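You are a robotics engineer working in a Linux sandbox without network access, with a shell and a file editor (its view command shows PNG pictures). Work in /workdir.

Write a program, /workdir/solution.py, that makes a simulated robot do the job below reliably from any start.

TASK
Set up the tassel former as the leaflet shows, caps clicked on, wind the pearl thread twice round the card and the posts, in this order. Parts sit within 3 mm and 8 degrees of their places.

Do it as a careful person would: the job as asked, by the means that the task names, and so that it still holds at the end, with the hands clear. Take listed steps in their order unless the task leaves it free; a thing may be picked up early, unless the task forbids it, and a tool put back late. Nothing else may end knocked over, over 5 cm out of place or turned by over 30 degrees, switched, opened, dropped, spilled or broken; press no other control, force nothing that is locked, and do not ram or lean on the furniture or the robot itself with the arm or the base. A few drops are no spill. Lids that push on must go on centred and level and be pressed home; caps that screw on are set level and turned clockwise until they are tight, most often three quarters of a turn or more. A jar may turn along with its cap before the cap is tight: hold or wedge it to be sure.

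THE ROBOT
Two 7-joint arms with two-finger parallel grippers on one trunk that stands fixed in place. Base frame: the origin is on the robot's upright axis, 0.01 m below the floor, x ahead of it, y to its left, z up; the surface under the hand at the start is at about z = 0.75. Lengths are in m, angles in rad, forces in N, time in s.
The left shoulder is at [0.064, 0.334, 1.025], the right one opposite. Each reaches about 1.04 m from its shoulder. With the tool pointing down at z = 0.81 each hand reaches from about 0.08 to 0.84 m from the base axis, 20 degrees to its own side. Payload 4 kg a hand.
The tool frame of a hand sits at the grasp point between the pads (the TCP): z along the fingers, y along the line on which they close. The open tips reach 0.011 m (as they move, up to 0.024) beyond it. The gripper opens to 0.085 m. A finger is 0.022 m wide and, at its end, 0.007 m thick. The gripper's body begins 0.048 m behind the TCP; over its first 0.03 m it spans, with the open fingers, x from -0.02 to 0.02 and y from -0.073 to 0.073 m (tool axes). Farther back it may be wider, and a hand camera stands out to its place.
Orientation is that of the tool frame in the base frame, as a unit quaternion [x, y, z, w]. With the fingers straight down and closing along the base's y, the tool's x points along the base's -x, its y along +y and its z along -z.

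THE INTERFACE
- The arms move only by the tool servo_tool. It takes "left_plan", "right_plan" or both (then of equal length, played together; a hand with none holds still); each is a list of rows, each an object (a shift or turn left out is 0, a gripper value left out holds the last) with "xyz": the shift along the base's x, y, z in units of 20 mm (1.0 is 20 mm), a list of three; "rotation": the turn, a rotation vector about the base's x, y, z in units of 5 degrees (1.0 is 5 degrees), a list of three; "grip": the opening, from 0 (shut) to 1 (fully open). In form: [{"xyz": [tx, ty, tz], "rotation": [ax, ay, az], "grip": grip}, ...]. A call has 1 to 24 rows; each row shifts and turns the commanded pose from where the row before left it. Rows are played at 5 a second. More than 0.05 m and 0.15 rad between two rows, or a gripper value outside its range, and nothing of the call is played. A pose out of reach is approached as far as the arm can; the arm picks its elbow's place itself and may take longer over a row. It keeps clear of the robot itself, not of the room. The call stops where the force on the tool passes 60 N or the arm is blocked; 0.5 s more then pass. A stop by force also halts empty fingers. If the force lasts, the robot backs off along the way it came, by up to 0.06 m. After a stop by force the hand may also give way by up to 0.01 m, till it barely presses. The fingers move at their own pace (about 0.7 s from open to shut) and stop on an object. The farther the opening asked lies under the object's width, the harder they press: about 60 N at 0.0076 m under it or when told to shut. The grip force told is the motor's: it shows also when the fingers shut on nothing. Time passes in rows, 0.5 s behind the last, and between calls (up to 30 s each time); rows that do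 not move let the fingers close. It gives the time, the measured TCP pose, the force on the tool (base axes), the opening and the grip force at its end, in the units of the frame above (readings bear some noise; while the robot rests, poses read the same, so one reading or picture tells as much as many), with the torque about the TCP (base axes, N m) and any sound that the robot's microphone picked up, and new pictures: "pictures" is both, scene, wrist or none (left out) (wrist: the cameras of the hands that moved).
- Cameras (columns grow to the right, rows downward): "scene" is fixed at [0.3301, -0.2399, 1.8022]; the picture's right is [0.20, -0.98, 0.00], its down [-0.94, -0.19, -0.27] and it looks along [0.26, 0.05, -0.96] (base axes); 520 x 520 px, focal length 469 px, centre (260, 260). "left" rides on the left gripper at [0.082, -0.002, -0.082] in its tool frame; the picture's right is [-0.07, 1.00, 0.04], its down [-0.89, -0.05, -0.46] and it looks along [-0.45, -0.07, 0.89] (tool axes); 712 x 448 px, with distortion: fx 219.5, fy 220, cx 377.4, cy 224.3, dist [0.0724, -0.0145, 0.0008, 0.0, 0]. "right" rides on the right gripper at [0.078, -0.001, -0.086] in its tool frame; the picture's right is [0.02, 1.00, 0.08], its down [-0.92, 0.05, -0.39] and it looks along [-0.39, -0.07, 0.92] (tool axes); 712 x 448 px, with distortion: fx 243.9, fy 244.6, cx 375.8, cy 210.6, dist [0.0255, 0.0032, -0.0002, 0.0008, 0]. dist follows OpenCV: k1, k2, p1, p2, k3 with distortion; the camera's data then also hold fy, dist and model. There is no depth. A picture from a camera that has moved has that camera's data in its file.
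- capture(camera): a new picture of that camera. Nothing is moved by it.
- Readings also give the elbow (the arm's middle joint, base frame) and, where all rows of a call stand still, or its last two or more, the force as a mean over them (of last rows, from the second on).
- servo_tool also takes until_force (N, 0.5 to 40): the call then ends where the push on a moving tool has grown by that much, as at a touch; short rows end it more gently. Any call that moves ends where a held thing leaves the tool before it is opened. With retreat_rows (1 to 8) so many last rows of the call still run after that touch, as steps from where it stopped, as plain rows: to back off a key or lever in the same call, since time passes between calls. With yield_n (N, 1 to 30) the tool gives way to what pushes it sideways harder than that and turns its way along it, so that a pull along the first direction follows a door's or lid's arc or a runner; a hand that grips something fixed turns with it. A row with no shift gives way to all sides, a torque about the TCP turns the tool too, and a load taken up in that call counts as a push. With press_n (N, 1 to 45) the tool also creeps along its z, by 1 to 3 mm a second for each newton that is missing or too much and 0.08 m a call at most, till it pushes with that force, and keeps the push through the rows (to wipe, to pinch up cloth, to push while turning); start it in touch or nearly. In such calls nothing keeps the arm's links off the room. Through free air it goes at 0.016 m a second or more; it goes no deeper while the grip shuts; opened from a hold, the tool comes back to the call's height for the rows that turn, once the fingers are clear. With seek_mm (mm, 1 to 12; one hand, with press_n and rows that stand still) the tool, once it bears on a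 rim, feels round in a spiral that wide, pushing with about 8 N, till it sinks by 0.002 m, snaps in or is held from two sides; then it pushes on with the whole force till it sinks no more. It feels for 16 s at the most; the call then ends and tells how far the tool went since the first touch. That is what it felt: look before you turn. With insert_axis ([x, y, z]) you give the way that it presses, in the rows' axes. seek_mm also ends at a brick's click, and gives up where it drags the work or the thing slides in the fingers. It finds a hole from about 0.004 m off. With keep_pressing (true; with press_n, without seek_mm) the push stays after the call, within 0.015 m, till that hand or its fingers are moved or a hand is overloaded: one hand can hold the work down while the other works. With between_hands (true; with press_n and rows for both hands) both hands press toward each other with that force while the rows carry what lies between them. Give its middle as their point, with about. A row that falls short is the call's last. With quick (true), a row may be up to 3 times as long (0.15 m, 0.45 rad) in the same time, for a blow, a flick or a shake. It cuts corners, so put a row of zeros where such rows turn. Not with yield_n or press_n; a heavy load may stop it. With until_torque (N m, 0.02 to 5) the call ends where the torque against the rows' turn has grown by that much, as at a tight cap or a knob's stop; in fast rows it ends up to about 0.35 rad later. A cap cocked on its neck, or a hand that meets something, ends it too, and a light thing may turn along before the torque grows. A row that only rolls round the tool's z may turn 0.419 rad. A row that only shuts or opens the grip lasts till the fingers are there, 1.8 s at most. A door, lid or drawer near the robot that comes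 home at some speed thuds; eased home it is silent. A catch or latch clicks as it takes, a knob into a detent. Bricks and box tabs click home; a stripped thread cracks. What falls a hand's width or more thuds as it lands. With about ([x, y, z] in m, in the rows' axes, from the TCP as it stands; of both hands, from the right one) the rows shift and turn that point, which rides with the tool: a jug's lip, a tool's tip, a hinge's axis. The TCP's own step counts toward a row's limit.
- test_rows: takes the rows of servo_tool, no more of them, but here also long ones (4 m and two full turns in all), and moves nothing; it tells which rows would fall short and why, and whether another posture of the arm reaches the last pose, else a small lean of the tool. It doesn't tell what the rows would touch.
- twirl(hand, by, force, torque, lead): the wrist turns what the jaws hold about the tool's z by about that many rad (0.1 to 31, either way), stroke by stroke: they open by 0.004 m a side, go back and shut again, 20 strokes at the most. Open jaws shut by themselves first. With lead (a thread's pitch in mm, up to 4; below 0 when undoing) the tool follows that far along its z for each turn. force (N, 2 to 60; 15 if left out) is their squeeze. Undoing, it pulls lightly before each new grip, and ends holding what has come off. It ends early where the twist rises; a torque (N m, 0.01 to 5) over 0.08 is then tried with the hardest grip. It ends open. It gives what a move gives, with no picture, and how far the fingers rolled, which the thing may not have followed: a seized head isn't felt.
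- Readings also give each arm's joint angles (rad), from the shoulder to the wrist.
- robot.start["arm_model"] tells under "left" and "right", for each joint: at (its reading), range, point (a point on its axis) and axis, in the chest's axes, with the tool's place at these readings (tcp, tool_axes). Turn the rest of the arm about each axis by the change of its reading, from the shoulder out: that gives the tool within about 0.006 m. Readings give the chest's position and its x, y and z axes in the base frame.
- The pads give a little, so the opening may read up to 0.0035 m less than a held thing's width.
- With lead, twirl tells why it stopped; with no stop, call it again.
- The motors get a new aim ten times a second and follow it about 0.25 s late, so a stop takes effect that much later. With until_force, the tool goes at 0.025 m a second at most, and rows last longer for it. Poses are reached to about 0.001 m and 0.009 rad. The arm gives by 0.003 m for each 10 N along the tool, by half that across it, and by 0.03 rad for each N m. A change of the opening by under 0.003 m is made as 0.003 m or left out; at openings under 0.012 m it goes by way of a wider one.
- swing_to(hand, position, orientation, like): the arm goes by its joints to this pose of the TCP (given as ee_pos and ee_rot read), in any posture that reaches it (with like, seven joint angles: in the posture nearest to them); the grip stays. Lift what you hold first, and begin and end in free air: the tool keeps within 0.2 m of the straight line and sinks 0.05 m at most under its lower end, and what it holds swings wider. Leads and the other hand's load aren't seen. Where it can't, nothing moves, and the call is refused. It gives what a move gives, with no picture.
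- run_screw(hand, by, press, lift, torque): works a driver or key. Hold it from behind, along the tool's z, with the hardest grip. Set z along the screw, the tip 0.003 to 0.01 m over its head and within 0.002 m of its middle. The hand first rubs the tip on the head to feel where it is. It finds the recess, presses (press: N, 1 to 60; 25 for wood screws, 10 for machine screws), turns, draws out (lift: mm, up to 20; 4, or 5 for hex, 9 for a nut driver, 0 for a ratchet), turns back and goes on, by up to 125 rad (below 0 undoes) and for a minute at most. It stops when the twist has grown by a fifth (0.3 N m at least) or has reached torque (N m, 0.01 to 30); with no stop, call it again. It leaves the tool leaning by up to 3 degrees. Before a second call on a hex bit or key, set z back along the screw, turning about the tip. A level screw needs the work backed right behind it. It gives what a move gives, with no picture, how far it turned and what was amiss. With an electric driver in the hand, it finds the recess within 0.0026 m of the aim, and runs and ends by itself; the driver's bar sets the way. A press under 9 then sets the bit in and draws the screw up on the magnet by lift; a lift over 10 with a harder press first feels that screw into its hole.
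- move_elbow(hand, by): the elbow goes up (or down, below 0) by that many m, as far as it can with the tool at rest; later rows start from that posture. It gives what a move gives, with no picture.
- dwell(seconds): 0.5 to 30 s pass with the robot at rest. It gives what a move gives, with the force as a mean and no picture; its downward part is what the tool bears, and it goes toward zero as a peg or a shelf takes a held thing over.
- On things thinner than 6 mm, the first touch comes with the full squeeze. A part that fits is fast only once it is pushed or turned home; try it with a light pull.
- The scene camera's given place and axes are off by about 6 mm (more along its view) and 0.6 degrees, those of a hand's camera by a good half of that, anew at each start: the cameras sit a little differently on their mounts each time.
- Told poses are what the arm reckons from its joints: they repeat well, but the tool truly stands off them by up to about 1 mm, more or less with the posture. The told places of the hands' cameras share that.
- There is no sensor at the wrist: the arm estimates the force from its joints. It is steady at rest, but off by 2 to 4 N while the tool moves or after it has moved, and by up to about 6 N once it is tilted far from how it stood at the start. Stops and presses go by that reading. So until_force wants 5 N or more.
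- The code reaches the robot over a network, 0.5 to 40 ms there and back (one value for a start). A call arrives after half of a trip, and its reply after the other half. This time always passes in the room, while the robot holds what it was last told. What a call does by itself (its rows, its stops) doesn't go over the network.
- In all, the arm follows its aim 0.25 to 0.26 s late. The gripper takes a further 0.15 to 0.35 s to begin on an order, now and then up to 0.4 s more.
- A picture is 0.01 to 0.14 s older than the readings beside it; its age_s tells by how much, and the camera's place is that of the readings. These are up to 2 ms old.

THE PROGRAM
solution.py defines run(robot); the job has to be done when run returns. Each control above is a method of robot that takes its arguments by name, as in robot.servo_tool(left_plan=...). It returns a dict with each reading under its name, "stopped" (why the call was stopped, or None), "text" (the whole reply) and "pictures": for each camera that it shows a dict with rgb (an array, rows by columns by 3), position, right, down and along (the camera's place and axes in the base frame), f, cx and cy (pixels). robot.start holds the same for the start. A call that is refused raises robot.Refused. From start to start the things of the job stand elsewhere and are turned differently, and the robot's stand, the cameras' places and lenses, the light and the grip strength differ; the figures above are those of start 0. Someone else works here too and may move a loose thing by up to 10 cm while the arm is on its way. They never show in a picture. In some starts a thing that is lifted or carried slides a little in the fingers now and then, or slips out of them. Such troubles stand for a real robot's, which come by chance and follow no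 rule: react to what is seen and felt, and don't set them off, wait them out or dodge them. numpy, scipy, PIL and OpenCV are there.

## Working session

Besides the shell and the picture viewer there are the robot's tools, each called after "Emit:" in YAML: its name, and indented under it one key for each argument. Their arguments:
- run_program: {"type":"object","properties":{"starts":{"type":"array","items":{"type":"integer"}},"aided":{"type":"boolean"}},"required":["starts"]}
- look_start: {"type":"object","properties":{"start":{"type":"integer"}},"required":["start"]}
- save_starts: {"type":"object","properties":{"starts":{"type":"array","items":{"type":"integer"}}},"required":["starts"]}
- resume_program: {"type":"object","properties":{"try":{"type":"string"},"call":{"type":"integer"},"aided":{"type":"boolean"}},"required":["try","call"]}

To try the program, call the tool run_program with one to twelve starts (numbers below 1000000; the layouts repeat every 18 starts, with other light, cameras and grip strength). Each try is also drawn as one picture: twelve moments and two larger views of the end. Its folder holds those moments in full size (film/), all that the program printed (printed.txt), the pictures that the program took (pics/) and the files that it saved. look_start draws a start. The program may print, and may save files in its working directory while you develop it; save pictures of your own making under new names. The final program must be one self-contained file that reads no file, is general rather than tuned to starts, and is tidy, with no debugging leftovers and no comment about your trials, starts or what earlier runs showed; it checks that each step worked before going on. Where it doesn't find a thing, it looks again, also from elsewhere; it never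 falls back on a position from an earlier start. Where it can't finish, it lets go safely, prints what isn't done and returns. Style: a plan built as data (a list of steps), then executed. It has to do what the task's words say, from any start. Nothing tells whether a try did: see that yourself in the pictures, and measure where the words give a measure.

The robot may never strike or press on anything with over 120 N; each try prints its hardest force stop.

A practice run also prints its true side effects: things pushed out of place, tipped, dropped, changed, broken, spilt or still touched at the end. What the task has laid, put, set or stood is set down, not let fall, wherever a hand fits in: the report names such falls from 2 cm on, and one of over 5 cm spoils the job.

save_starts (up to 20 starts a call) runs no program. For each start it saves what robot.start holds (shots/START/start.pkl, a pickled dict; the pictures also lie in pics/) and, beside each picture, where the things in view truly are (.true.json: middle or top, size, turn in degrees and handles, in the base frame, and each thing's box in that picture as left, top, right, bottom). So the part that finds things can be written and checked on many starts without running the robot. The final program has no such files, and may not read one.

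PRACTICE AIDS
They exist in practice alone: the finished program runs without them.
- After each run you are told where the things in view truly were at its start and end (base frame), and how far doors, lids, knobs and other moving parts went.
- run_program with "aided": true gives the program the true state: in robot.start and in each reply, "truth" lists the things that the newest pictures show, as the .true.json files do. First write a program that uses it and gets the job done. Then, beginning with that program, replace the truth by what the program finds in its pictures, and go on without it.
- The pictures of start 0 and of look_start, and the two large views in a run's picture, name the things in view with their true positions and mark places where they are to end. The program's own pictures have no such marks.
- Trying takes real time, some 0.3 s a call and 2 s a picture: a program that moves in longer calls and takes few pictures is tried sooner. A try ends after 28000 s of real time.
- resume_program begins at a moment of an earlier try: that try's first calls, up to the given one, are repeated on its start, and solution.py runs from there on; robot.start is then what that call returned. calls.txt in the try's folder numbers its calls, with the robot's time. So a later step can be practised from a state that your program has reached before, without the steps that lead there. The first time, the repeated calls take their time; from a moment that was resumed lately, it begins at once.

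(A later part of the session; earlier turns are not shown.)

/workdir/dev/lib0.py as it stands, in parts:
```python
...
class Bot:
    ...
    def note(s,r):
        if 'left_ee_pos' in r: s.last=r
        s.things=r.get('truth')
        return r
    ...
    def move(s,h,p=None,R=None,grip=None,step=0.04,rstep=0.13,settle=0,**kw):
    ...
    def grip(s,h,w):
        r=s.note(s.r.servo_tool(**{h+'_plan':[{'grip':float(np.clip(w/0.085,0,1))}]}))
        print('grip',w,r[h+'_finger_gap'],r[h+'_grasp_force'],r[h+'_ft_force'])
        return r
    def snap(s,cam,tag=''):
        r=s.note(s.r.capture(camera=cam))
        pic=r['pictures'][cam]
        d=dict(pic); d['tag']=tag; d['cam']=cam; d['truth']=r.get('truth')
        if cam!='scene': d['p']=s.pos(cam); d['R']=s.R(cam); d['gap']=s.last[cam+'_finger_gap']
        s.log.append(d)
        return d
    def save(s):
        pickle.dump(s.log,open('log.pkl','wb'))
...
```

```bash
cd /workdir; cat > dev/truth.py <<'EOF'
import json,pickle
def things(s):
    seen={}
    for c in ['scene','left','right']:
        for t in json.load(open(f'/workdir/shots/{s}/pics/000_{c}.true.json'))['things']:
            seen[(t['name'],str(t.get('centre',t.get('top'))))]=t
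    return [t for k,t in sorted(seen.items())]
EOF
python3 -c "
import sys; sys.path.insert(0,'dev')
from truth import *
for s in [0,18,1,19,14,32,50,68]:
    print('--',s)
    for t in things(s):
        if t['name'] in ('post collar','red post cap','grooved post','teal end bead','winding stand'): print('  ',t['name'][:14],t.get('centre',t.get('top')),t.get('size'),t.get('yaw'),t.get('tilt'),{k:v for k,v in t.items() if k not in('name','centre','size','yaw','tilt','box','foot_top_z')})
for s in range(36):
    print(s,[(t['name'][-6:],t['tilt']) for t in things(s) if t.get('tilt',0)>3 and t['name']!='former leaflet'],[t['size'][2] for t in things(s) if t['name']=='grooved post'][:1])
"
```

```text
-- 0
   grooved post [0.647, -0.35, 0.815] [0.017, 0.013, 0.112] 81.0 0 {}
   grooved post [0.676, -0.425, 0.815] [0.017, 0.013, 0.112] 94.0 0 {}
   post collar [0.496, -0.068, 0.764] [0.034, 0.031, 0.011] -169.0 0 {}
   post collar [0.522, -0.25, 0.764] [0.034, 0.031, 0.011] 148.0 0 {}
   red post cap [0.508, -0.388, 0.767] [0.022, 0.022, 0.017] 145.0 0 {}
   red post cap [0.648, -0.517, 0.758] [0.022, 0.022, 0.017] 19.0 0 {}
   winding stand [0.62, -0.249, 0.776] [0.13, 0.093, 0.033] -88.0 0 {}
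-- 18
   grooved post [0.647, -0.351, 0.815] [0.017, 0.013, 0.112] 81.0 0 {}
   grooved post [0.676, -0.426, 0.815] [0.017, 0.013, 0.112] 94.0 0 {}
   post collar [0.496, -0.068, 0.764] [0.034, 0.031, 0.011] -169.0 0 {}
   post collar [0.522, -0.25, 0.764] [0.034, 0.031, 0.011] 148.0 0 {}
   red post cap [0.508, -0.389, 0.767] [0.022, 0.022, 0.017] 145.0 0 {}
   red post cap [0.648, -0.517, 0.758] [0.022, 0.022, 0.017] 19.0 0 {}
   winding stand [0.62, -0.249, 0.776] [0.13, 0.093, 0.033] -88.0 0 {}
-- 1
   grooved post [0.657, -0.365, 0.817] [0.017, 0.013, 0.115] 89.0 0 {}
   grooved post [0.658, -0.304, 0.817] [0.017, 0.013, 0.115] 89.0 0 {}
   post collar [0.469, -0.103, 0.762] [0.035, 0.032, 0.011] -141.0 16 {}
   post collar [0.498, -0.017, 0.765] [0.035, 0.032, 0.011] -135.0 0 {}
   red post cap [0.494, -0.185, 0.768] [0.023, 0.023, 0.017] 175.0 0 {}
   red post cap [0.689, -0.389, 0.768] [0.023, 0.023, 0.017] 150.0 0 {}
   teal end bead [0.597, 0.329, 0.759] [0.018, 0.018, 0.015] 97.0 0 {}
   winding stand [0.613, -0.177, 0.776] [0.133, 0.095, 0.034] -105.0 0 {}
-- 19
   grooved post [0.657, -0.365, 0.817] [0.017, 0.013, 0.115] 89.0 0 {}
   grooved post [0.658, -0.304, 0.817] [0.017, 0.013, 0.115] 89.0 0 {}
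   post collar [0.469, -0.103, 0.762] [0.035, 0.032, 0.011] -141.0 16 {}
   post collar [0.498, -0.017, 0.765] [0.035, 0.032, 0.011] -135.0 0 {}
   red post cap [0.494, -0.185, 0.768] [0.023, 0.023, 0.017] 175.0 0 {}
   red post cap [0.689, -0.389, 0.768] [0.023, 0.023, 0.017] 150.0 0 {}
   teal end bead [0.597, 0.329, 0.759] [0.018, 0.018, 0.015] 97.0 0 {}
   winding stand [0.613, -0.177, 0.776] [0.133, 0.095, 0.034] -105.0 0 {}
-- 14
   grooved post [0.681, -0.345, 0.809] [0.017, 0.013, 0.114] 92.0 0 {}
   grooved post [0.694, -0.412, 0.809] [0.017, 0.013, 0.114] 84.0 0 {}
   post collar [0.565, -0.015, 0.758] [0.035, 0.031, 0.011] -175.0 0 {}
   post collar [0.581, 0.072, 0.748] [0.035, 0.031, 0.011] -63.0 0 {}
   red post cap [0.508, -0.152, 0.751] [0.023, 0.023, 0.017] 146.0 180 {}
   red post cap [0.531, -0.463, 0.751] [0.023, 0.023, 0.017] 135.0 0 {}
   teal end bead [0.629, 0.146, 0.751] [0.018, 0.018, 0.015] -175.0 67 {}
   winding stand [0.668, -0.204, 0.769] [0.132, 0.094, 0.034] -90.0 0 {}
-- 32
   grooved post [0.681, -0.345, 0.809] [0.017, 0.013, 0.114] 92.0 0 {}
   grooved post [0.694, -0.411, 0.809] [0.017, 0.013, 0.114] 84.0 0 {}
   post collar [0.565, -0.015, 0.758] [0.035, 0.031, 0.011] -175.0 0 {}
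   post collar [0.581, 0.073, 0.748] [0.035, 0.031, 0.011] -63.0 0 {}
   red post cap [0.508, -0.152, 0.751] [0.023, 0.023, 0.017] 146.0 180 {}
   red post cap [0.531, -0.463, 0.751] [0.023, 0.023, 0.017] 135.0 0 {}
   teal end bead [0.635, 0.12, 0.751] [0.018, 0.018, 0.015] -154.0 113 {}
   winding stand [0.668, -0.204, 0.769] [0.132, 0.094, 0.034] -90.0 0 {}
-- 50
   grooved post [0.681, -0.345, 0.809] [0.017, 0.013, 0.114] 92.0 0 {}
   grooved post [0.694, -0.411, 0.809] [0.017, 0.013, 0.114] 84.0 0 {}
   post collar [0.565, -0.015, 0.758] [0.035, 0.031, 0.011] -175.0 0 {}
   post collar [0.581, 0.073, 0.748] [0.035, 0.031, 0.011] -63.0 0 {}
   red post cap [0.504, -0.152, 0.751] [0.023, 0.023, 0.017] 145.0 180 {}
   red post cap [0.531, -0.463, 0.751] [0.023, 0.023, 0.017] 135.0 0 {}
   teal end bead [0.628, 0.144, 0.751] [0.018, 0.018, 0.015] -165.0 67 {}
-- 68
   grooved post [0.681, -0.345, 0.809] [0.017, 0.013, 0.114] 92.0 0 {}
   grooved post [0.694, -0.412, 0.809] [0.017, 0.013, 0.114] 84.0 0 {}
   post collar [0.565, -0.015, 0.758] [0.035, 0.031, 0.011] -175.0 0 {}
   post collar [0.581, 0.072, 0.748] [0.035, 0.031, 0.011] -63.0 0 {}
   red post cap [0.522, -0.156, 0.753] [0.023, 0.023, 0.017] 73.0 90 {}
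   red post cap [0.531, -0.463, 0.751] [0.023, 0.023, 0.017] 135.0 0 {}
   teal end bead [0.63, 0.142, 0.751] [0.018, 0.018, 0.015] -166.0 67 {}
   winding stand [0.668, -0.204, 0.769] [0.132, 0.094, 0.034] -90.0 0 {}
0 [] [0.112]
1 [('collar', 16)] [0.115]
2 [] [0.114]
3 [] [0.115]
4 [] [0.119]
5 [('collar', 22)] [0.119]
6 [('collar', 15), ('collar', 14)] [0.115]
7 [] [0.113]
8 [('collar', 23), ('d bead', 67)] [0.12]
9 [('collar', 17)] [0.118]
10 [] [0.118]
11 [] [0.115]
12 [] [0.119]
13 [('collar', 14)] [0.118]
14 [('st cap', 180), ('d bead', 67)] [0.114]
15 [] [0.113]
16 [] [0.113]
17 [] [0.112]
18 [] [0.112]
19 [('collar', 16)] [0.115]
20 [] [0.114]
21 [] [0.115]
22 [] [0.119]
23 [('collar', 22)] [0.119]
24 [('collar', 15), ('collar', 15)] [0.115]
25 [] [0.113]
26 [('collar', 23), ('d bead', 67)] [0.12]
27 [('collar', 17)] [0.118]
28 [] [0.118]
29 [] [0.115]
30 [] [0.119]
31 [('collar', 14)] [0.118]
32 [('st cap', 180), ('d bead', 113)] [0.114]
33 [] [0.113]
34 [] [0.113]
35 [] [0.112]
```

```bash
cd /workdir; python3 -c "
import sys,pickle,numpy as np; sys.path.insert(0,'dev')
from truth import *
from scipy.spatial.transform import Rotation as Rot
np.set_printoptions(precision=3,suppress=True,linewidth=200)
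for s in list(range(18))+[18,32,50,68]:
    d=pickle.load(open(f'shots/{s}/start.pkl','rb'))
    o=[]
    for h in ['left','right']:
        R=Rot.from_quat(d[h+'_ee_rot']).as_matrix(); p=d['pictures'][h]
        o.append(f\"{np.round(d[h+'_joint angles'],1)} {np.degrees(np.arctan2(R[1,0],R[0,0])):.0f} {np.round(1000*R.T@(np.array(p['position'])-d[h+'_ee_pos']))} {np.round(R.T@np.array(p['along']),2)} {p['f']:.0f}\")
    print(s,*o)
for s in range(36):
    print(s,[(t['name'][:9],t.get('centre'),t.get('size') if s<4 else '') for t in things(s) if t['name'] in ('teal end bead','reel holder','former leaflet')])
" | cut -c1-230
```

```text
0 [ 0.9  0.3  0.1  1.3 -0.   1.5  2.4] 180 [ 82.  -1. -81.] [-0.45 -0.07  0.89] 220 [ 0.9  0.2  1.4  1.6 -0.2  1.5 -2.6] -180 [ 76.  -2. -86.] [-0.39 -0.07  0.92] 244
1 [ 0.4  0.6 -0.3  0.9  0.2  1.7  2.5] -180 [ 82.  -0. -82.] [-0.45  0.04  0.89] 213 [-0.   0.6  0.8  1.2 -0.4  1.5 -2.4] 180 [ 74.   4. -83.] [-0.39 -0.01  0.92] 258
2 [ 0.7  0.3 -0.1  1.6  0.   1.3  2.4] 180 [ 79.  -1. -84.] [-0.38  0.05  0.92] 190 [ 0.6  0.4  1.2  1.6 -0.4  1.4 -2.5] 180 [ 77.  -4. -80.] [-0.4  -0.01  0.92] 226
3 [ 0.1  0.6 -0.6  1.3  0.3  1.4  2.5] 180 [ 82.   6. -82.] [-0.43  0.06  0.9 ] 265 [ 0.7  0.4  1.2  1.6 -0.4  1.4 -2.7] 180 [ 78.  -3. -82.] [-0.48 -0.06  0.88] 226
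4 [-0.2  0.5 -0.7  1.4  0.3  1.4  2.6] -180 [ 83.  -1. -83.] [-0.49  0.06  0.87] 234 [-0.6  0.5 -1.2  1.4  0.5  1.5  2.5] 180 [ 79.   5. -84.] [-0.42  0.03  0.91] 244
5 [ 0.4  0.4 -0.3  1.4  0.1  1.4  2.5] -180 [ 77.   2. -81.] [-0.38 -0.02  0.93] 192 [-0.8  0.5 -1.3  1.5  0.4  1.6  2.6] -180 [ 81.   2. -82.] [-0.36  0.06  0.93] 233
6 [ 0.3  0.6 -0.4  1.   0.2  1.6  2.5] 180 [ 80.   3. -83.] [-0.35 -0.04  0.94] 245 [-0.8  0.6 -1.5  1.5  0.6  1.5  2.5] 180 [ 82.   3. -85.] [-0.41  0.06  0.91] 259
7 [-0.1  0.5 -0.8  1.3  0.4  1.5  2.5] -180 [ 80.  -4. -86.] [-0.4   0.02  0.92] 229 [ 0.7  0.5  1.2  1.4 -0.5  1.5 -2.6] -180 [ 78.  -4. -82.] [-0.35 -0.02  0.94] 217
8 [ 0.2  0.6 -0.5  1.3  0.3  1.4  2.5] -180 [ 77.   5. -85.] [-0.36 -0.05  0.93] 223 [-0.7  0.8 -1.4  1.4  0.8  1.5  2.5] -180 [ 79.   3. -80.] [-0.49  0.02  0.87] 210
9 [ 0.9  0.4  0.1  1.4 -0.   1.3  2.3] 180 [ 84.   6. -81.] [-0.39  0.02  0.92] 236 [-0.2  0.6  0.6  1.3 -0.3  1.4 -2.4] -180 [ 81.  -5. -84.] [-0.36  0.05  0.93] 208
10 [ 0.3  0.6 -0.5  1.1  0.3  1.4  2.5] 180 [ 76.  -0. -80.] [-0.45  0.06  0.89] 252 [-0.9  0.4 -1.4  1.5  0.4  1.6  2.7] 180 [ 81.  -1. -85.] [-0.43 -0.    0.9 ] 254
11 [ 0.1  0.4 -0.6  1.4  0.2  1.4  2.4] -180 [ 76.  -2. -82.] [-0.35 -0.01  0.94] 212 [-1.   0.6 -1.6  1.6  0.6  1.5  2.5] -180 [ 78.   3. -82.] [-0.41  0.07  0.91] 223
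12 [ 0.3  0.4 -0.4  1.4  0.2  1.3  2.5] 180 [ 85.   3. -83.] [-0.39 -0.    0.92] 212 [ 0.6  0.5  1.1  1.6 -0.5  1.3 -2.5] -180 [ 84.  -4. -85.] [-0.46 -0.01  0.89] 208
13 [ 0.4  0.5 -0.3  1.4  0.2  1.3  2.4] -180 [ 78.  -2. -85.] [-0.39  0.    0.92] 232 [ 0.9  0.4  1.4  1.6 -0.4  1.5 -2.5] 180 [ 76.  -2. -80.] [-0.39  0.05  0.92] 205
14 [ 0.2  0.6 -0.5  1.2  0.3  1.4  2.5] 180 [ 81.  -4. -79.] [-0.46 -0.03  0.89] 200 [ 0.3  0.5  0.9  1.5 -0.4  1.3 -2.5] 180 [ 81.   6. -83.] [-0.47  0.01  0.88] 276
15 [ 0.1  0.6 -0.6  1.3  0.4  1.3  2.5] 180 [ 77.   0. -85.] [-0.38 -0.05  0.92] 203 [ 0.5  0.5  1.1  1.5 -0.5  1.4 -2.5] -180 [ 82.  -4. -82.] [-0.42  0.06  0.91] 225
16 [ 0.4  0.5 -0.3  1.4  0.2  1.3  2.4] -180 [ 86.  -3. -85.] [-0.46 -0.    0.89] 190 [ 0.5  0.6  1.1  1.4 -0.5  1.5 -2.5] 180 [ 82.  -1. -84.] [-0.5  -0.01  0.87] 208
17 [ 0.2  0.6 -0.5  1.2  0.3  1.4  2.5] 180 [ 78.  -2. -85.] [-0.37  0.04  0.93] 221 [-0.7  0.6 -1.4  1.5  0.6  1.5  2.4] 180 [ 77.   4. -81.] [-0.44 -0.03  0.9 ] 254
18 [ 0.9  0.4  0.2  1.3 -0.1  1.5  2.4] 180 [ 77.  -5. -83.] [-0.35  0.03  0.94] 188 [ 0.5  0.2  1.1  1.6 -0.2  1.4 -2.5] 180 [ 77.  -1. -79.] [-0.46  0.03  0.89] 238
32 [ 0.4  0.7 -0.3  0.8  0.2  1.7  2.5] 180 [ 83.   2. -83.] [-0.51 -0.07  0.86] 222 [ 0.6  0.4  1.1  1.6 -0.4  1.4 -2.5] 180 [ 81.  -4. -83.] [-0.49  0.05  0.87] 324
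50 [ 0.3  0.4 -0.4  1.3  0.1  1.4  2.5] 180 [ 84.  -1. -80.] [-0.46  0.04  0.89] 235 [ 0.5  0.3  1.1  1.5 -0.3  1.5 -2.5] 180 [ 77.   3. -80.] [-0.37 -0.02  0.93] 240
68 [ 0.4  0.5 -0.3  1.4  0.2  1.3  2.4] 180 [ 84.  -3. -84.] [-0.48 -0.06  0.87] 232 [-0.9  0.6 -1.6  1.6  0.6  1.5  2.5] 180 [ 81.  -6. -84.] [-0.45  0.04  0.89] 221
0 []
1 [('reel hold', [0.812, 0.184, 0.773], [0.1, 0.1, 0.046]), ('teal end ', [0.597, 0.329, 0.759], [0.018, 0.018, 0.015])]
2 []
3 [('reel hold', [0.812, 0.24, 0.756], [0.1, 0.1, 0.046]), ('teal end ', [0.62, 0.386, 0.743], [0.018, 0.018, 0.015])]
4 [('teal end ', [0.671, 0.353, 0.75], '')]
5 []
6 [('teal end ', [0.634, 0.253, 0.749], '')]
7 [('teal end ', [0.601, 0.337, 0.755], '')]
8 [('reel hold', [0.886, 0.231, 0.769], ''), ('teal end ', [0.625, 0.259, 0.756], '')]
9 [('teal end ', [0.533, 0.159, 0.742], '')]
10 [('former le', [0.87, -0.169, 0.882], ''), ('reel hold', [0.811, 0.197, 0.772], ''), ('teal end ', [0.703, 0.358, 0.759], '')]
11 []
12 []
13 [('teal end ', [0.663, 0.279, 0.756], '')]
14 [('teal end ', [0.629, 0.146, 0.751], '')]
15 [('reel hold', [0.884, 0.125, 0.754], ''), ('teal end ', [0.73, 0.334, 0.741], '')]
16 []
17 []
18 []
19 [('former le', [0.857, -0.201, 0.882], ''), ('reel hold', [0.812, 0.184, 0.773], ''), ('teal end ', [0.597, 0.329, 0.759], '')]
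20 [('teal end ', [0.657, 0.332, 0.743], '')]
21 []
22 [('teal end ', [0.671, 0.353, 0.75], '')]
23 []
24 [('teal end ', [0.634, 0.253, 0.749], '')]
25 [('teal end ', [0.601, 0.337, 0.755], '')]
26 [('teal end ', [0.631, 0.262, 0.756], '')]
27 [('teal end ', [0.533, 0.159, 0.742], '')]
28 []
29 []
30 []
31 [('teal end ', [0.663, 0.279, 0.756], '')]
32 [('teal end ', [0.635, 0.12, 0.751], '')]
33 []
34 []
35 []
```

```bash
cd /workdir; cat >> dev/lib0.py <<'EOF'
def att(psi,th):
    psi=np.radians(psi);th=np.radians(th)
    z=np.array([np.sin(th)*np.cos(psi),np.sin(th)*np.sin(psi),-np.cos(th)])
    x=np.array([np.cos(th)*np.cos(psi),np.cos(th)*np.sin(psi),np.sin(th)])
    return np.array([x,np.cross(z,x),z]).T
def swing(b,h,p,R,like):
    r=b.note(b.r.swing_to(hand=h,position=list(p),orientation=list(Rot.from_matrix(R).as_quat()),like=like))
    print('swing',r['clock'],r['stopped'],r[h+'_ee_pos'],r[h+'_joint angles'],r[h+'_elbow'])
def wrap(a,p=360): return (a+p/2)%p-p/2
EOF
cat > dev/e2.py <<'EOF'
def run(robot):
    b=Bot(robot)
    h='right'
    swing(b,'left',[0.45,0.30,1.05],att(0,20),[0,0.3,0,1.7,0,0.8,0])
    swing(b,'right',[0.5,-0.25,1.05],att(0,20),[0,0.3,0,1.7,0,0.8,0])
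    b.snap('left');d=b.snap('right'); tr=b.snap('scene')['truth']
    b.move(h,[0.6,-0.2,0.95],att(0,30))
    def cp():
        return np.array(robot.capture(camera=h)['pictures'][h]['position'])
    for dx in [0,0,0,0.3,0.3,0.3,0.3,-0.3,-0.3,-0.3,-0.3,1,1,-1,-1,3,-3,3,-3,10,-10,10,-10,0,0]:
        r=b.note(robot.servo_tool(right_plan=[{'xyz':[dx/20,dx/20,0]}]))
        print(dx,r['clock'],r['right_ee_pos'],r['right_ee_rot'],r['right_ft_force'])
    for dx in [0.3,0.3,-0.3,-0.3,1,-1,10,-10]:
        r=b.note(robot.servo_tool(right_plan=[{'xyz':[dx/20,dx/20,0]},{},{},{}]))
        print('settled',dx,r['clock'],r['right_ee_pos'],r['right_ee_rot'],r['right_ft_force'])
    for dz in [-5]*6+[5]*6:
        r=b.note(robot.servo_tool(right_plan=[{'xyz':[0,0,dz/20]}],until_force=6))
        print('z',dz,r['clock'],r['stopped'],r['right_ee_pos'],r['right_ee_rot'],r['right_ft_force'])
    r=robot.test_rows(right_plan=[{'xyz':[5,0,0]},{'xyz':[20,0,0]}]); print(r)
    r=robot.test_rows(right_plan=[{'xyz':[5,0,0]}]); print(r)
    # touch the table with shut fingers
    b.move(h,[0.42,-0.25,0.85],att(0,0),grip=0)
    for g in [0,0.015,0.035,0.06]:
        b.grip(h,g)
        r=b.move(h,[0.42,-0.25,0.74],att(0,0),step=0.005,until_force=6); print(r['text'][:200],r['right_ee_pos'])
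        r=b.note(robot.servo_tool(right_plan=[{},{}])); print(r['right_ee_pos'],r['right_ft_force'])
        r=b.note(robot.servo_tool(right_plan=[{'xyz':[0,0,1]}])); print(r['right_ee_pos'],r['right_ft_force'])
    b.move(h,[0.36,-0.25,0.85],att(0,0))
    for g in [0,0.012,0.022,0.033,0.05,0.085]:
        b.grip(h,g); b.snap(h,'fingers')
    print(tr)
    b.save()
EOF
cat dev/lib0.py dev/e2.py > solution.py
```

```text
(no output)
```

Emit:
run_program:
  starts: [0,4]
  aided: true

```text
start 0: the program ran to its end; ended at 86 s after 83 calls; force stops 0; side effects: none; picture: runs/004_start0/film.png
truly, at the start (base frame, m): grooved post middle [0.647, -0.35, 0.815], turned 81.0 degrees; post collar middle [0.522, -0.25, 0.764], turned 148.0 degrees; grooved post middle [0.676, -0.425, 0.815], turned 94.0 degrees; post collar middle [0.496, -0.068, 0.764], turned -169.0 degrees; laminate former card middle [0.606, -0.401, 0.796], turned -86.0 degrees; red post cap middle [0.508, -0.388, 0.767], turned 145.0 degrees; red post cap middle [0.648, -0.517, 0.758], turned 19.0 degrees; pearl thread middle [0.758, 0.2, 0.753]; card top [0.619, -0.221, 0.831], turned 92.0 degrees; winding stand middle [0.62, -0.249, 0.776], turned -88.0 degrees; maroon winding board middle [0.598, -0.245, 0.763], turned -86.0 degrees; yellow thumb nut middle [0.728, -0.395, 1.406], turned 87.0 degrees
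truly, at the end (base frame, m): grooved post middle [0.647, -0.35, 0.815], turned 81.0 degrees; post collar middle [0.522, -0.25, 0.764], turned 148.0 degrees; grooved post middle [0.676, -0.425, 0.815], turned 94.0 degrees; post collar middle [0.496, -0.068, 0.764], turned -169.0 degrees; laminate former card middle [0.606, -0.401, 0.796], turned -86.0 degrees; red post cap middle [0.508, -0.388, 0.767], turned 145.0 degrees; red post cap middle [0.648, -0.517, 0.758], turned 19.0 degrees; pearl thread middle [0.758, 0.2, 0.753]; card top [0.619, -0.221, 0.831], turned 92.0 degrees; maroon winding board middle [0.598, -0.245, 0.763], turned -86.0 degrees; winding stand middle [0.62, -0.249, 0.776], turned -88.0 degrees; teal end bead middle [0.759, 0.327, 0.759], turned 110.0 degrees
0.23 -0.23 -0.46] F [0.4, -1.7, -1.0] gap 0.0601 [0.236, 0.333, -0.03, 2.227, 0.024, 0.579, -0.291]
grip 0 0.0 48.5 [0.1, -1.7, -1.0]
grip 0.012 0.0121 0.1 [0.1, -1.7, -1.1]
grip 0.022 0.022 0.1 [0.2, -1.7, -1.0]
grip 0.033 0.0328 0.0 [0.3, -1.6, -1.1]
grip 0.05 0.0499 0.1 [0.2, -1.6, -1.0]
grip 0.085 0.0847 0.0 [0.2, -1.7, -1.1]
[{'name': 'grooved post', 'centre': [0.647, -0.35, 0.815], 'size': [0.017, 0.013, 0.112], 'yaw': 81.0, 'tilt': 0, 'foot_top_z': [0.759, 0.871]}, {'name': 'post collar', 'centre': [0.522, -0.25, 0.764], 'size': [0.034, 0.031, 0.011], 'yaw': 148.0, 'tilt': 0, 'foot_top_z': [0.759, 0.77]}, {'name': 'grooved post', 'centre': [0.676, -0.425, 0.815], 'size': [0.017, 0.013, 0.112], 'yaw': 94.0, 'tilt': 0, 'foot_top_z': [0.759, 0.871]}, {'name': 'post collar', 'centre': [0.496, -0.068, 0.764], 'size': [0.034, 0.031, 0.011], 'yaw': -169.0, 'tilt': 0, 'foot_top_z': [0.759, 0.77]}, {'name': 'laminate former card', 'centre': [0.606, -0.401, 0.796], 'size': [0.044, 0.002, 0.074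], 'yaw': -86.0, 'tilt': 3, 'foot_top_z': [0.759, 0.833]}, {'name': 'red post cap', 'centre': [0.508, -0.388, 0.767], 'size': [0.022, 0.022, 0.017], 'yaw': 145.0, 'tilt': 0, 'foot_top_z': [0.759, 0.776]}, {'name': 'red post cap', 'centre': [0.648, -0.517, 0.758], 'size': [0.022, 0.022, 0.017], 'yaw': 19.0, 'tilt': 0, 'foot_top_z': [0.75, 0.766]}, {'name': 'pearl thread', 'centre': [0.758, 0.2, 0.753], 'corners': [[0.619, 0.209, 0.753], [0.786, 0.043, 0.771], [0.876, 0.262, 0.751], [0.763, 0.317, 0.759]], 'top_z': 0.773}, {'name': 'card', 'top': [0.619, -0.221, 0.831], 'size': [0.007, 0.074], 'yaw': 92.0}, {'name': 'winding stand', 'centre': [0.62, -0.249, 0.776], 'size': [0.13, 0.093, 0.033], 'yaw': -88.0, 'tilt': 0, 'foot_top_z': [0.759, 0.792]}, {'name': 'maroon winding board', 'centre': [0.598, -0.245, 0.763], 'size': [0.445, 0.222, 0.026], 'yaw': -86.0, 'tilt': 0, 'foot_top_z': [0.75, 0.776]}, {'name': 'former leaflet', 'centre': [0.853, -0.283, 0.882], 'size': [0.42, 0.193, 0.265], 'yaw': -93.0, 'tilt': 0, 'foot_top_z': [0.75, 1.015]}, {'name': 'teal end bead', 'centre': [0.759, 0.327, 0.759], 'size': [0.018, 0.018, 0.015], 'yaw': 110.0, 'tilt': 0, 'foot_top_z': [0.752, 0.767]}, {'name': 'twister crank', 'centre': [0.735, -0.274, 1.417], 'size': [0.059, 0.022, 0.035], 'yaw': -93.0, 'tilt': 0, 'foot_top_z': [1.4, 1.435]}, {'name': 'yellow thumb nut', 'centre': [0.728, -0.395, 1.406], 'size': [0.025, 0.025, 0.014], 'yaw': 87.0, 'tilt': 0, 'foot_top_z': [1.4, 1.413]}]

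start 4: the program ran to its end; ended at 88 s after 83 calls; force stops 0; side effects: none; picture: runs/004_start4/film.png
truly, at the start (base frame, m): grooved post middle [0.78, -0.223, 0.81], turned 94.0 degrees; post collar middle [0.668, 0.103, 0.756], turned 102.0 degrees; grooved post middle [0.763, -0.299, 0.81], turned 77.0 degrees; post collar middle [0.619, -0.188, 0.756], turned -172.0 degrees; laminate former card middle [0.711, -0.261, 0.79], turned -86.0 degrees; red post cap middle [0.568, -0.143, 0.749], turned -53.0 degrees; red post cap middle [0.638, -0.115, 0.759], turned -67.0 degrees; pearl thread middle [0.779, 0.268, 0.744]; card top [0.707, -0.051, 0.827], turned 108.0 degrees; teal end bead middle [0.671, 0.353, 0.75], turned 85.0 degrees; maroon winding board middle [0.701, -0.096, 0.754], turned -86.0 degrees; winding stand middle [0.716, -0.079, 0.768], turned -72.0 degrees
truly, at the end (base frame, m): grooved post middle [0.78, -0.223, 0.81], turned 94.0 degrees; post collar middle [0.668, 0.103, 0.756], turned 102.0 degrees; grooved post middle [0.763, -0.299, 0.81], turned 77.0 degrees; post collar middle [0.619, -0.188, 0.756], turned -172.0 degrees; laminate former card middle [0.711, -0.261, 0.79], turned -86.0 degrees; red post cap middle [0.568, -0.143, 0.749], turned -53.0 degrees; red post cap middle [0.638, -0.115, 0.759], turned -67.0 degrees; pearl thread middle [0.779, 0.268, 0.744]; card top [0.707, -0.051, 0.827], turned 108.0 degrees; teal end bead middle [0.671, 0.353, 0.75], turned 85.0 degrees; maroon winding board middle [0.701, -0.096, 0.754], turned -86.0 degrees; winding stand middle [0.716, -0.079, 0.768], turned -72.0 degrees
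eg [0. 0. 0.] F [0.7, -1.8, 0.7] gap 0.0599 [0.19, 0.646, -0.035, 2.117, 0.058, 0.379, -0.272]
clock: 78.1
left_ee_pos: [0.45, 0.3, 1.0503]
left_ee_rot: [0.985, -0.001, 0.175, -0.001]
left_ft_force: [-2.5, 1.4, 1.7]
left_wrist_torque: [-0.22, -0.43, -0.08]
left_finger_gap: 0.0851
left_grasp_for [0.4202, -0.25, 0.7591]
[0.4202, -0.2499, 0.7591] [0.5, -1.7, 0.3]
[0.4198, -0.2499, 0.7794] [-0.2, -0.7, -2.3]
t=80.9 right move err mm [-0.1 -0.5  0. ] deg [0.23 0.23 0.  ] F [1.2, 0.1, -2.1] gap 0.0599 [0.201, 0.337, -0.063, 2.224, 0.03, 0.585, -0.284]
grip 0 0.0 52.4 [1.2, 0.1, -1.6]
grip 0.012 0.0121 0.0 [1.2, 0.1, -1.5]
grip 0.022 0.022 0.0 [1.2, 0.1, -1.6]
grip 0.033 0.0328 0.1 [1.2, 0.1, -1.6]
grip 0.05 0.05 0.1 [1.3, 0.0, -1.7]
grip 0.085 0.0848 0.1 [1.2, 0.1, -1.6]
[{'name': 'grooved post', 'centre': [0.78, -0.223, 0.81], 'size': [0.018, 0.014, 0.119], 'yaw': 94.0, 'tilt': 0, 'foot_top_z': [0.75, 0.869]}, {'name': 'post collar', 'centre': [0.668, 0.103, 0.756], 'size': [0.037, 0.033, 0.012], 'yaw': 102.0, 'tilt': 0, 'foot_top_z': [0.75, 0.762]}, {'name': 'grooved post', 'centre': [0.763, -0.299, 0.81], 'size': [0.018, 0.014, 0.119], 'yaw': 77.0, 'tilt': 0, 'foot_top_z': [0.75, 0.869]}, {'name': 'post collar', 'centre': [0.619, -0.188, 0.756], 'size': [0.037, 0.033, 0.012], 'yaw': -172.0, 'tilt': 0, 'foot_top_z': [0.75, 0.762]}, {'name': 'laminate former card', 'centre': [0.711, -0.261, 0.79], 'size': [0.047, 0.002, 0.079], 'yaw': -86.0, 'tilt': 3, 'foot_top_z': [0.75, 0.829]}, {'name': 'red post cap', 'centre': [0.568, -0.143, 0.749], 'size': [0.024, 0.024, 0.018], 'yaw': -53.0, 'tilt': 0, 'foot_top_z': [0.74, 0.758]}, {'name': 'red post cap', 'centre': [0.638, -0.115, 0.759], 'size': [0.024, 0.024, 0.018], 'yaw': -67.0, 'tilt': 0, 'foot_top_z': [0.75, 0.768]}, {'name':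 'pearl thread', 'centre': [0.779, 0.268, 0.744], 'corners': [[0.69, 0.368, 0.744], [0.701, 0.175, 0.742], [0.902, 0.17, 0.762], [0.886, 0.375, 0.742]], 'top_z': 0.764}, {'name': 'card', 'top': [0.707, -0.051, 0.827], 'size': [0.008, 0.079], 'yaw': 108.0}, {'name': 'teal end bead', 'centre': [0.671, 0.353, 0.75], 'size': [0.018, 0.018, 0.015], 'yaw': 85.0, 'tilt': 0, 'foot_top_z': [0.742, 0.757]}, {'name': 'maroon winding board', 'centre': [0.701, -0.096, 0.754], 'size': [0.472, 0.236, 0.028], 'yaw': -86.0, 'tilt': 0, 'foot_top_z': [0.74, 0.768]}, {'name': 'winding stand', 'centre': [0.716, -0.079, 0.768], 'size': [0.138, 0.098, 0.035], 'yaw': -72.0, 'tilt': 0, 'foot_top_z': [0.75, 0.786]}]
```

```bash
cd /workdir; grep -v '^left_[efw]\|^clock\|^grip\|^\[{' runs/004_start0/printed.txt | cut -c1-420; head -2 runs/004_start4/printed.txt
```

```text
swing 8.0 None [0.4504, 0.2997, 1.0504] [0.12, -0.024, 0.016, 1.932, 0.051, 0.888, -0.131] [0.0499, 0.3371, 1.4451]
swing 15.3 None [0.5, -0.2502, 1.0504] [0.298, 0.11, 0.073, 1.789, 0.089, 0.909, -0.272] [0.106, -0.3209, 1.443]
t=16.7 right move err mm [ 0.5  0.1 -0.3] deg [-0.03 -0.13  0.11] F [-0.2, -1.1, -1.4] gap 0.0851 [0.428, 0.391, 0.141, 1.855, 0.251, 0.407, -0.515]
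0 17.4 [0.6002, -0.2001, 0.9493] [0.965, 0.001, 0.26, 0.0] [-0.7, -0.9, -1.8]
0 18.1 [0.6002, -0.2001, 0.9495] [0.965, 0.001, 0.26, 0.0] [-0.8, -0.9, -1.8]
0 18.9 [0.6002, -0.2001, 0.9494] [0.965, 0.001, 0.26, 0.0] [-0.8, -0.9, -1.8]
0.3 19.6 [0.6002, -0.2001, 0.9494] [0.965, 0.001, 0.26, 0.0] [-0.8, -0.8, -1.8]
0.3 20.3 [0.6011, -0.1997, 0.9496] [0.966, 0.001, 0.26, 0.0] [-0.8, -1.8, -1.8]
0.3 21.0 [0.6012, -0.1997, 0.9495] [0.966, 0.001, 0.26, 0.0] [-0.8, -1.9, -1.8]
0.3 21.7 [0.6009, -0.1988, 0.9495] [0.965, 0.001, 0.26, 0.0] [-0.4, -1.9, -1.6]
-0.3 22.4 [0.6009, -0.1988, 0.9495] [0.965, 0.001, 0.26, 0.0] [-0.6, -1.9, -1.6]
-0.3 23.1 [0.6009, -0.1988, 0.9495] [0.965, 0.001, 0.26, 0.0] [-0.6, -1.9, -1.6]
-0.3 23.8 [0.5999, -0.1998, 0.9498] [0.965, 0.001, 0.26, 0.0] [-0.6, -1.4, -2.1]
-0.3 24.5 [0.5999, -0.1998, 0.9498] [0.965, 0.001, 0.26, 0.0] [-0.4, -1.4, -2.1]
1 25.2 [0.601, -0.1987, 0.9495] [0.966, 0.001, 0.26, 0.0] [-1.4, -1.9, -2.3]
1 25.9 [0.6017, -0.1986, 0.9495] [0.966, 0.001, 0.26, 0.0] [-1.8, -1.5, -2.1]
-1 26.7 [0.601, -0.1985, 0.9494] [0.965, 0.001, 0.26, 0.0] [-1.7, -1.6, -2.3]
-1 27.4 [0.6002, -0.1999, 0.9496] [0.965, 0.001, 0.26, 0.0] [-1.3, -1.9, -2.2]
3 28.1 [0.6027, -0.1971, 0.9494] [0.966, 0.001, 0.26, 0.0] [0.0, -1.5, -0.6]
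-3 28.8 [0.6004, -0.2001, 0.9496] [0.965, 0.001, 0.26, -0.001] [-0.1, -1.4, -1.4]
3 29.5 [0.6027, -0.1972, 0.9489] [0.966, 0.001, 0.26, 0.0] [-0.6, -1.3, -1.3]
-3 30.2 [0.5998, -0.2001, 0.9494] [0.965, 0.001, 0.26, 0.0] [-1.4, -1.1, -1.7]
10 30.9 [0.6103, -0.19, 0.9495] [0.966, 0.001, 0.26, 0.0] [-0.4, -1.1, -1.6]
-10 32.4 [0.6001, -0.2002, 0.9494] [0.965, 0.001, 0.26, 0.0] [1.4, -2.1, -2.4]
10 33.8 [0.6099, -0.1905, 0.9495] [0.966, 0.001, 0.26, 0.0] [1.0, -2.1, -0.5]
-10 34.5 [0.6005, -0.2003, 0.9499] [0.965, 0.001, 0.26, -0.001] [0.0, -1.0, -2.0]
0 35.3 [0.6006, -0.2002, 0.9496] [0.965, 0.001, 0.26, 0.0] [0.2, -1.0, -2.1]
0 36.0 [0.6005, -0.2002, 0.9494] [0.966, 0.001, 0.26, 0.0] [0.1, -1.0, -2.1]
settled 0.3 37.3 [0.6005, -0.2002, 0.9495] [0.965, 0.001, 0.26, 0.0] [0.1, -1.0, -2.1]
settled 0.3 38.6 [0.6001, -0.1993, 0.9495] [0.965, 0.001, 0.26, 0.0] [-0.4, -1.4, -2.1]
settled -0.3 39.9 [0.6001, -0.1993, 0.9496] [0.965, 0.001, 0.26, 0.0] [-0.5, -1.3, -2.1]
settled -0.3 41.2 [0.6004, -0.2003, 0.9494] [0.965, 0.001, 0.26, 0.0] [-0.1, -0.8, -1.6]
settled 1 42.5 [0.6013, -0.199, 0.9495] [0.966, 0.001, 0.26, 0.0] [-1.0, -0.3, -1.6]
settled -1 43.8 [0.6004, -0.2001, 0.9496] [0.965, 0.001, 0.26, 0.0] [-1.3, 0.0, -1.5]
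settled 10 45.1 [0.6099, -0.1899, 0.9497] [0.966, 0.001, 0.26, 0.0] [-1.2, -1.0, -1.7]
settled -10 46.4 [0.5997, -0.2003, 0.9502] [0.965, 0.001, 0.26, 0.0] [-1.6, 0.5, -2.1]
z -5 47.1 None [0.5999, -0.2005, 0.9446] [0.966, 0.001, 0.26, 0.0] [-0.9, 0.7, -1.7]
z -5 47.9 None [0.6, -0.2003, 0.9395] [0.966, 0.002, 0.26, 0.0] [-1.3, 0.5, -1.5]
z -5 48.6 None [0.5999, -0.2, 0.935] [0.966, 0.002, 0.26, 0.0] [-0.6, -0.9, -0.7]
z -5 49.3 None [0.6005, -0.1999, 0.9303] [0.965, 0.002, 0.26, 0.0] [-0.5, -1.7, 0.0]
z -5 50.0 None [0.6001, -0.2, 0.9243] [0.966, 0.002, 0.26, 0.0] [-0.9, -1.6, -1.0]
z -5 50.7 None [0.6003, -0.2, 0.9196] [0.966, 0.001, 0.26, 0.0] [-0.4, -1.7, -0.3]
z 5 51.4 None [0.5999, -0.2004, 0.9248] [0.965, 0.001, 0.26, 0.0] [-0.8, -2.4, -1.5]
z 5 52.3 None [0.6, -0.2004, 0.9302] [0.965, 0.001, 0.26, -0.001] [-0.4, -0.9, -2.9]
z 5 53.0 None [0.6003, -0.2006, 0.9346] [0.966, 0.001, 0.26, 0.0] [-1.2, 0.0, -2.3]
z 5 53.7 None [0.6, -0.2007, 0.94] [0.965, 0.001, 0.26, 0.0] [-0.5, 0.1, -2.5]
z 5 54.4 None [0.6, -0.2006, 0.9449] [0.966, 0.001, 0.26, 0.0] [-0.8, -1.4, -1.5]
z 5 55.3 None [0.6001, -0.2002, 0.95] [0.965, 0.001, 0.26, 0.0] [-1.3, -1.8, -1.8]
{'stopped': None, 'text': 'right hand would fall short: row 2 (row 2: joint 4 at its end (1 is at the shoulder); short by 0.186 m and 0.0 rad; no clear posture reaches the last pose from here)', 'right hand would fall short': 'row 2 (row 2: joint 4 at its end (1 is at the shoulder); short by 0.186 m and 0.0 rad; no clear posture reaches the last pose from here)', 'truth': [{'name': 'grooved post', 'centre': [0.647, -
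{'stopped': None, 'text': 'every row is in reach', 'every row is in reach': '', 'truth': [{'name': 'grooved post', 'centre': [0.647, -0.35, 0.815], 'size': [0.017, 0.013, 0.112], 'yaw': 81.0, 'tilt': 0, 'foot_top_z': [0.759, 0.871]}, {'name': 'post collar', 'centre': [0.522, -0.25, 0.764], 'size': [0.034, 0.031, 0.011], 'yaw': 148.0, 'tilt': 0, 'foot_top_z': [0.759, 0.77]}, {'name': 'grooved post', 'centre': [0.676, 
t=57.0 right move err mm [-0.8  0.1  0.1] deg [ 0.23 -0.11  0.11] F [1.5, -1.3, 0.2] gap 0.0 [0.18, 0.429, -0.044, 2.051, 0.026, 0.66, -0.239]
stopped stopped in row 18 (right hand): the force on the tool changed by as much as was asked; the commanded pose now lies on the row's line, as far along as the tool got
t=61.8 right move err mm [ 0.2  0.1 33. ] deg [0.11 0.   0.11] F [-0.5, -2.7, -0.1] gap 0.0 [0.192, 0.611, -0.03, 2.112, 0.035, 0.419, -0.246]
left_grasp_for [0.4202, -0.2499, 0.773]
[0.4203, -0.25, 0.7731] [-0.6, -2.7, -0.8]
[0.4204, -0.2502, 0.7935] [0.0, -1.3, -0.4]
stopped stopped in row 6 (right hand): the force on the tool changed by as much as was asked; the commanded pose now lies on the row's line, as far along as the tool got
t=66.2 right move err mm [-1.2  0.2 33.7] deg [ 0.11 -0.11  0.11] F [-0.3, -1.9, -0.3] gap 0.0147 [0.194, 0.607, -0.028, 2.117, 0.035, 0.415, -0.246]
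left_grasp_force [0.4188, -0.2498, 0.7737]
[0.42, -0.2496, 0.7737] [-0.2, -1.8, -0.8]
[0.4201, -0.2499, 0.7932] [-0.7, -0.8, -2.1]
stopped stopped in row 6 (right hand): the force on the tool changed by as much as was asked; the commanded pose now lies on the row's line, as far along as the tool got
t=70.7 right move err mm [-0.5  0.5 32.4] deg [ 0.11 -0.11  0.11] F [0.5, -1.3, 0.4] gap 0.0348 [0.195, 0.613, -0.026, 2.115, 0.033, 0.414, -0.246]
left_grasp_for [0.4195, -0.2495, 0.7724]
[0.4195, -0.2495, 0.7724] [0.2, -1.5, -0.2]
[0.4197, -0.2497, 0.7922] [0.7, -2.8, -2.0]
stopped stopped in row 7 (right hand): the force on the tool changed by as much as was asked; the commanded pose now lies on the row's line, as far along as the tool got
t=75.5 right move err mm [ 0.7 -0.2 28.2] deg [-0.11  0.11  0.  ] F [-0.5, -2.9, -1.0] gap 0.0601 [0.199, 0.625, -0.021, 2.11, 0.035, 0.41, -0.248]
left_grasp_forc [0.4207, -0.2502, 0.7682]
[0.4207, -0.2502, 0.7682] [-0.5, -2.6, -1.8]
[0.4198, -0.2501, 0.7881] [0.7, -2.5, -1.0]
t=78.4 right move err mm [ 0.  -0.3  0.2] deg [-0.23 -0.23 -0.46] F [0.4, -1.7, -1.0] gap 0.0601 [0.236, 0.333, -0.03, 2.227, 0.024, 0.579, -0.291]
swing 8.4 None [0.45, 0.3001, 1.0503] [-0.202, -0.021, -0.295, 1.929, 0.035, 0.881, -0.11] [0.049, 0.333, 1.445]
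swing 17.2 None [0.5005, -0.2494, 1.0498] [0.208, 0.112, -0.024, 1.789, 0.103, 0.902, -0.281] [0.107, -0.326, 1.4431]
```

```bash
cd /workdir; python3 -c "
import sys,pickle,numpy as np; sys.path.insert(0,'dev')
from truth import *
np.set_printoptions(precision=2,suppress=True,linewidth=200)
from collections import defaultdict
A=defaultdict(list)
for s in range(36):
    T=things(s); b=[t for t in T if t['name']=='maroon winding board']
    if not b: continue
    b=b[0]; k=b['size'][0]/0.46; A['k'].append([k*1000])
    z0=b['foot_top_z'][0]
    a=np.radians(b['yaw']+90);Rm=np.array([[np.cos(a),np.sin(a)],[-np.sin(a),np.cos(a)]])
    for t in T:
        if 'size' in t: A[t['name']].append(np.array(t['size'])/k*1000)
        if t['name'] in ('winding stand','laminate former card','former leaflet','reel holder','grooved post','teal end bead'): A['pos '+t['name']].append(Rm@(np.array(t['centre'][:2])-b['centre'][:2])/k*1000)
    st=[t for t in T if t['name']=='winding stand']; c=[t for t in T if t['name']=='card']
    if st and c:
        A['off'].append([np.hypot(*(np.array(st[0]['centre'][:2])-c[0]['top'][:2]))/k*1000,(c[0]['top'][2]-st[0]['foot_top_z'][0])/k*1000,(st[0]['foot_top_z'][0]-z0)/k*1000])
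for k,v in A.items(): print(k,np.mean(v,0),np.min(v,0),np.max(v,0))
print(np.round(A['pos grooved post'][:34]).T)
"
```

```text
k [998.22] [965.22] [1032.61]
card [ 7.77 76.68] [ 7.17 76.17] [ 8.18 77.18]
grooved post [ 17.42  13.41 115.84] [ 17.04  13.03 115.24] [ 17.69  13.76 116.29]
pos grooved post [  61.56 -158.46] [  40.69 -205.82] [ 88.41 -99.75]
laminate former card [45.99  2.   76.68] [45.48  1.94 76.17] [46.51  2.07 77.18]
pos laminate former card [  -3.07 -161.  ] [  -4.43 -161.91] [  -1.5  -160.14]
maroon winding board [460.   229.92  26.8 ] [460.   229.48  26.34] [460.   230.51  27.3 ]
post collar [35.67 31.87 11.41] [35.15 31.34 11.02] [36.14 32.23 11.79]
red post cap [23.07 23.07 17.42] [22.54 22.54 17.04] [23.51 23.51 17.69]
winding stand [134.24  95.84  34.4 ] [133.74  95.24  34.07] [134.68  96.35  34.99]
pos winding stand [8.   1.53] [-10.3  -20.09] [22.4 24.7]
yellow thumb nut [25.52 25.52 14.29] [25.44 25.44 14.25] [25.84 25.84 14.47]
off [28.52 74.68  9.68] [27.93 74.07  9.06] [29.07 75.49 10.36]
reel holder [99.81 99.81 45.91] [96.84 96.84 44.55] [102.22 102.22  47.02]
pos reel holder [207.59 351.19] [168.07 325.49] [256.97 366.03]
teal end bead [17.95 17.95 14.95] [17.43 17.43 14.53] [18.44 18.44 15.37]
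pos teal end bead [-17.57 435.92] [-77.28 337.09] [ 62.47 518.35]
twister crank [59.72 22.27 35.42] [59.39 22.14 35.23] [60.04 22.39 35.62]
former leaflet [417.79 191.98 263.6 ] [412.82 189.7  260.47] [422.76 194.27 266.74]
pos former leaflet [259.83 -16.44] [253.5  -22.54] [266.17 -10.34]
brass bush [19.65 19.65 16.55] [19.55 19.55 16.47] [19.68 19.68 16.58]
black spacer [16.58 16.58 26.94] [16.58 16.58 26.94] [16.58 16.58 26.94]
[[  43.   67.   68.   68.   67.   67.   55.   69.   46.   68.   44.   67.   41.   66.   67.   74.   67.   68.   67.   67.   47.   67.   67.   67.   42.   66.   46.   66.   41.   69.   46.   67.
    67.   88.]
 [-112. -191. -191. -130. -191. -129. -151. -191. -202. -129. -202. -100. -135. -192. -129. -163. -129. -191. -129. -192. -187. -129. -191. -129. -198. -129. -127. -193. -122. -191. -206. -130.
  -191. -110.]]
```

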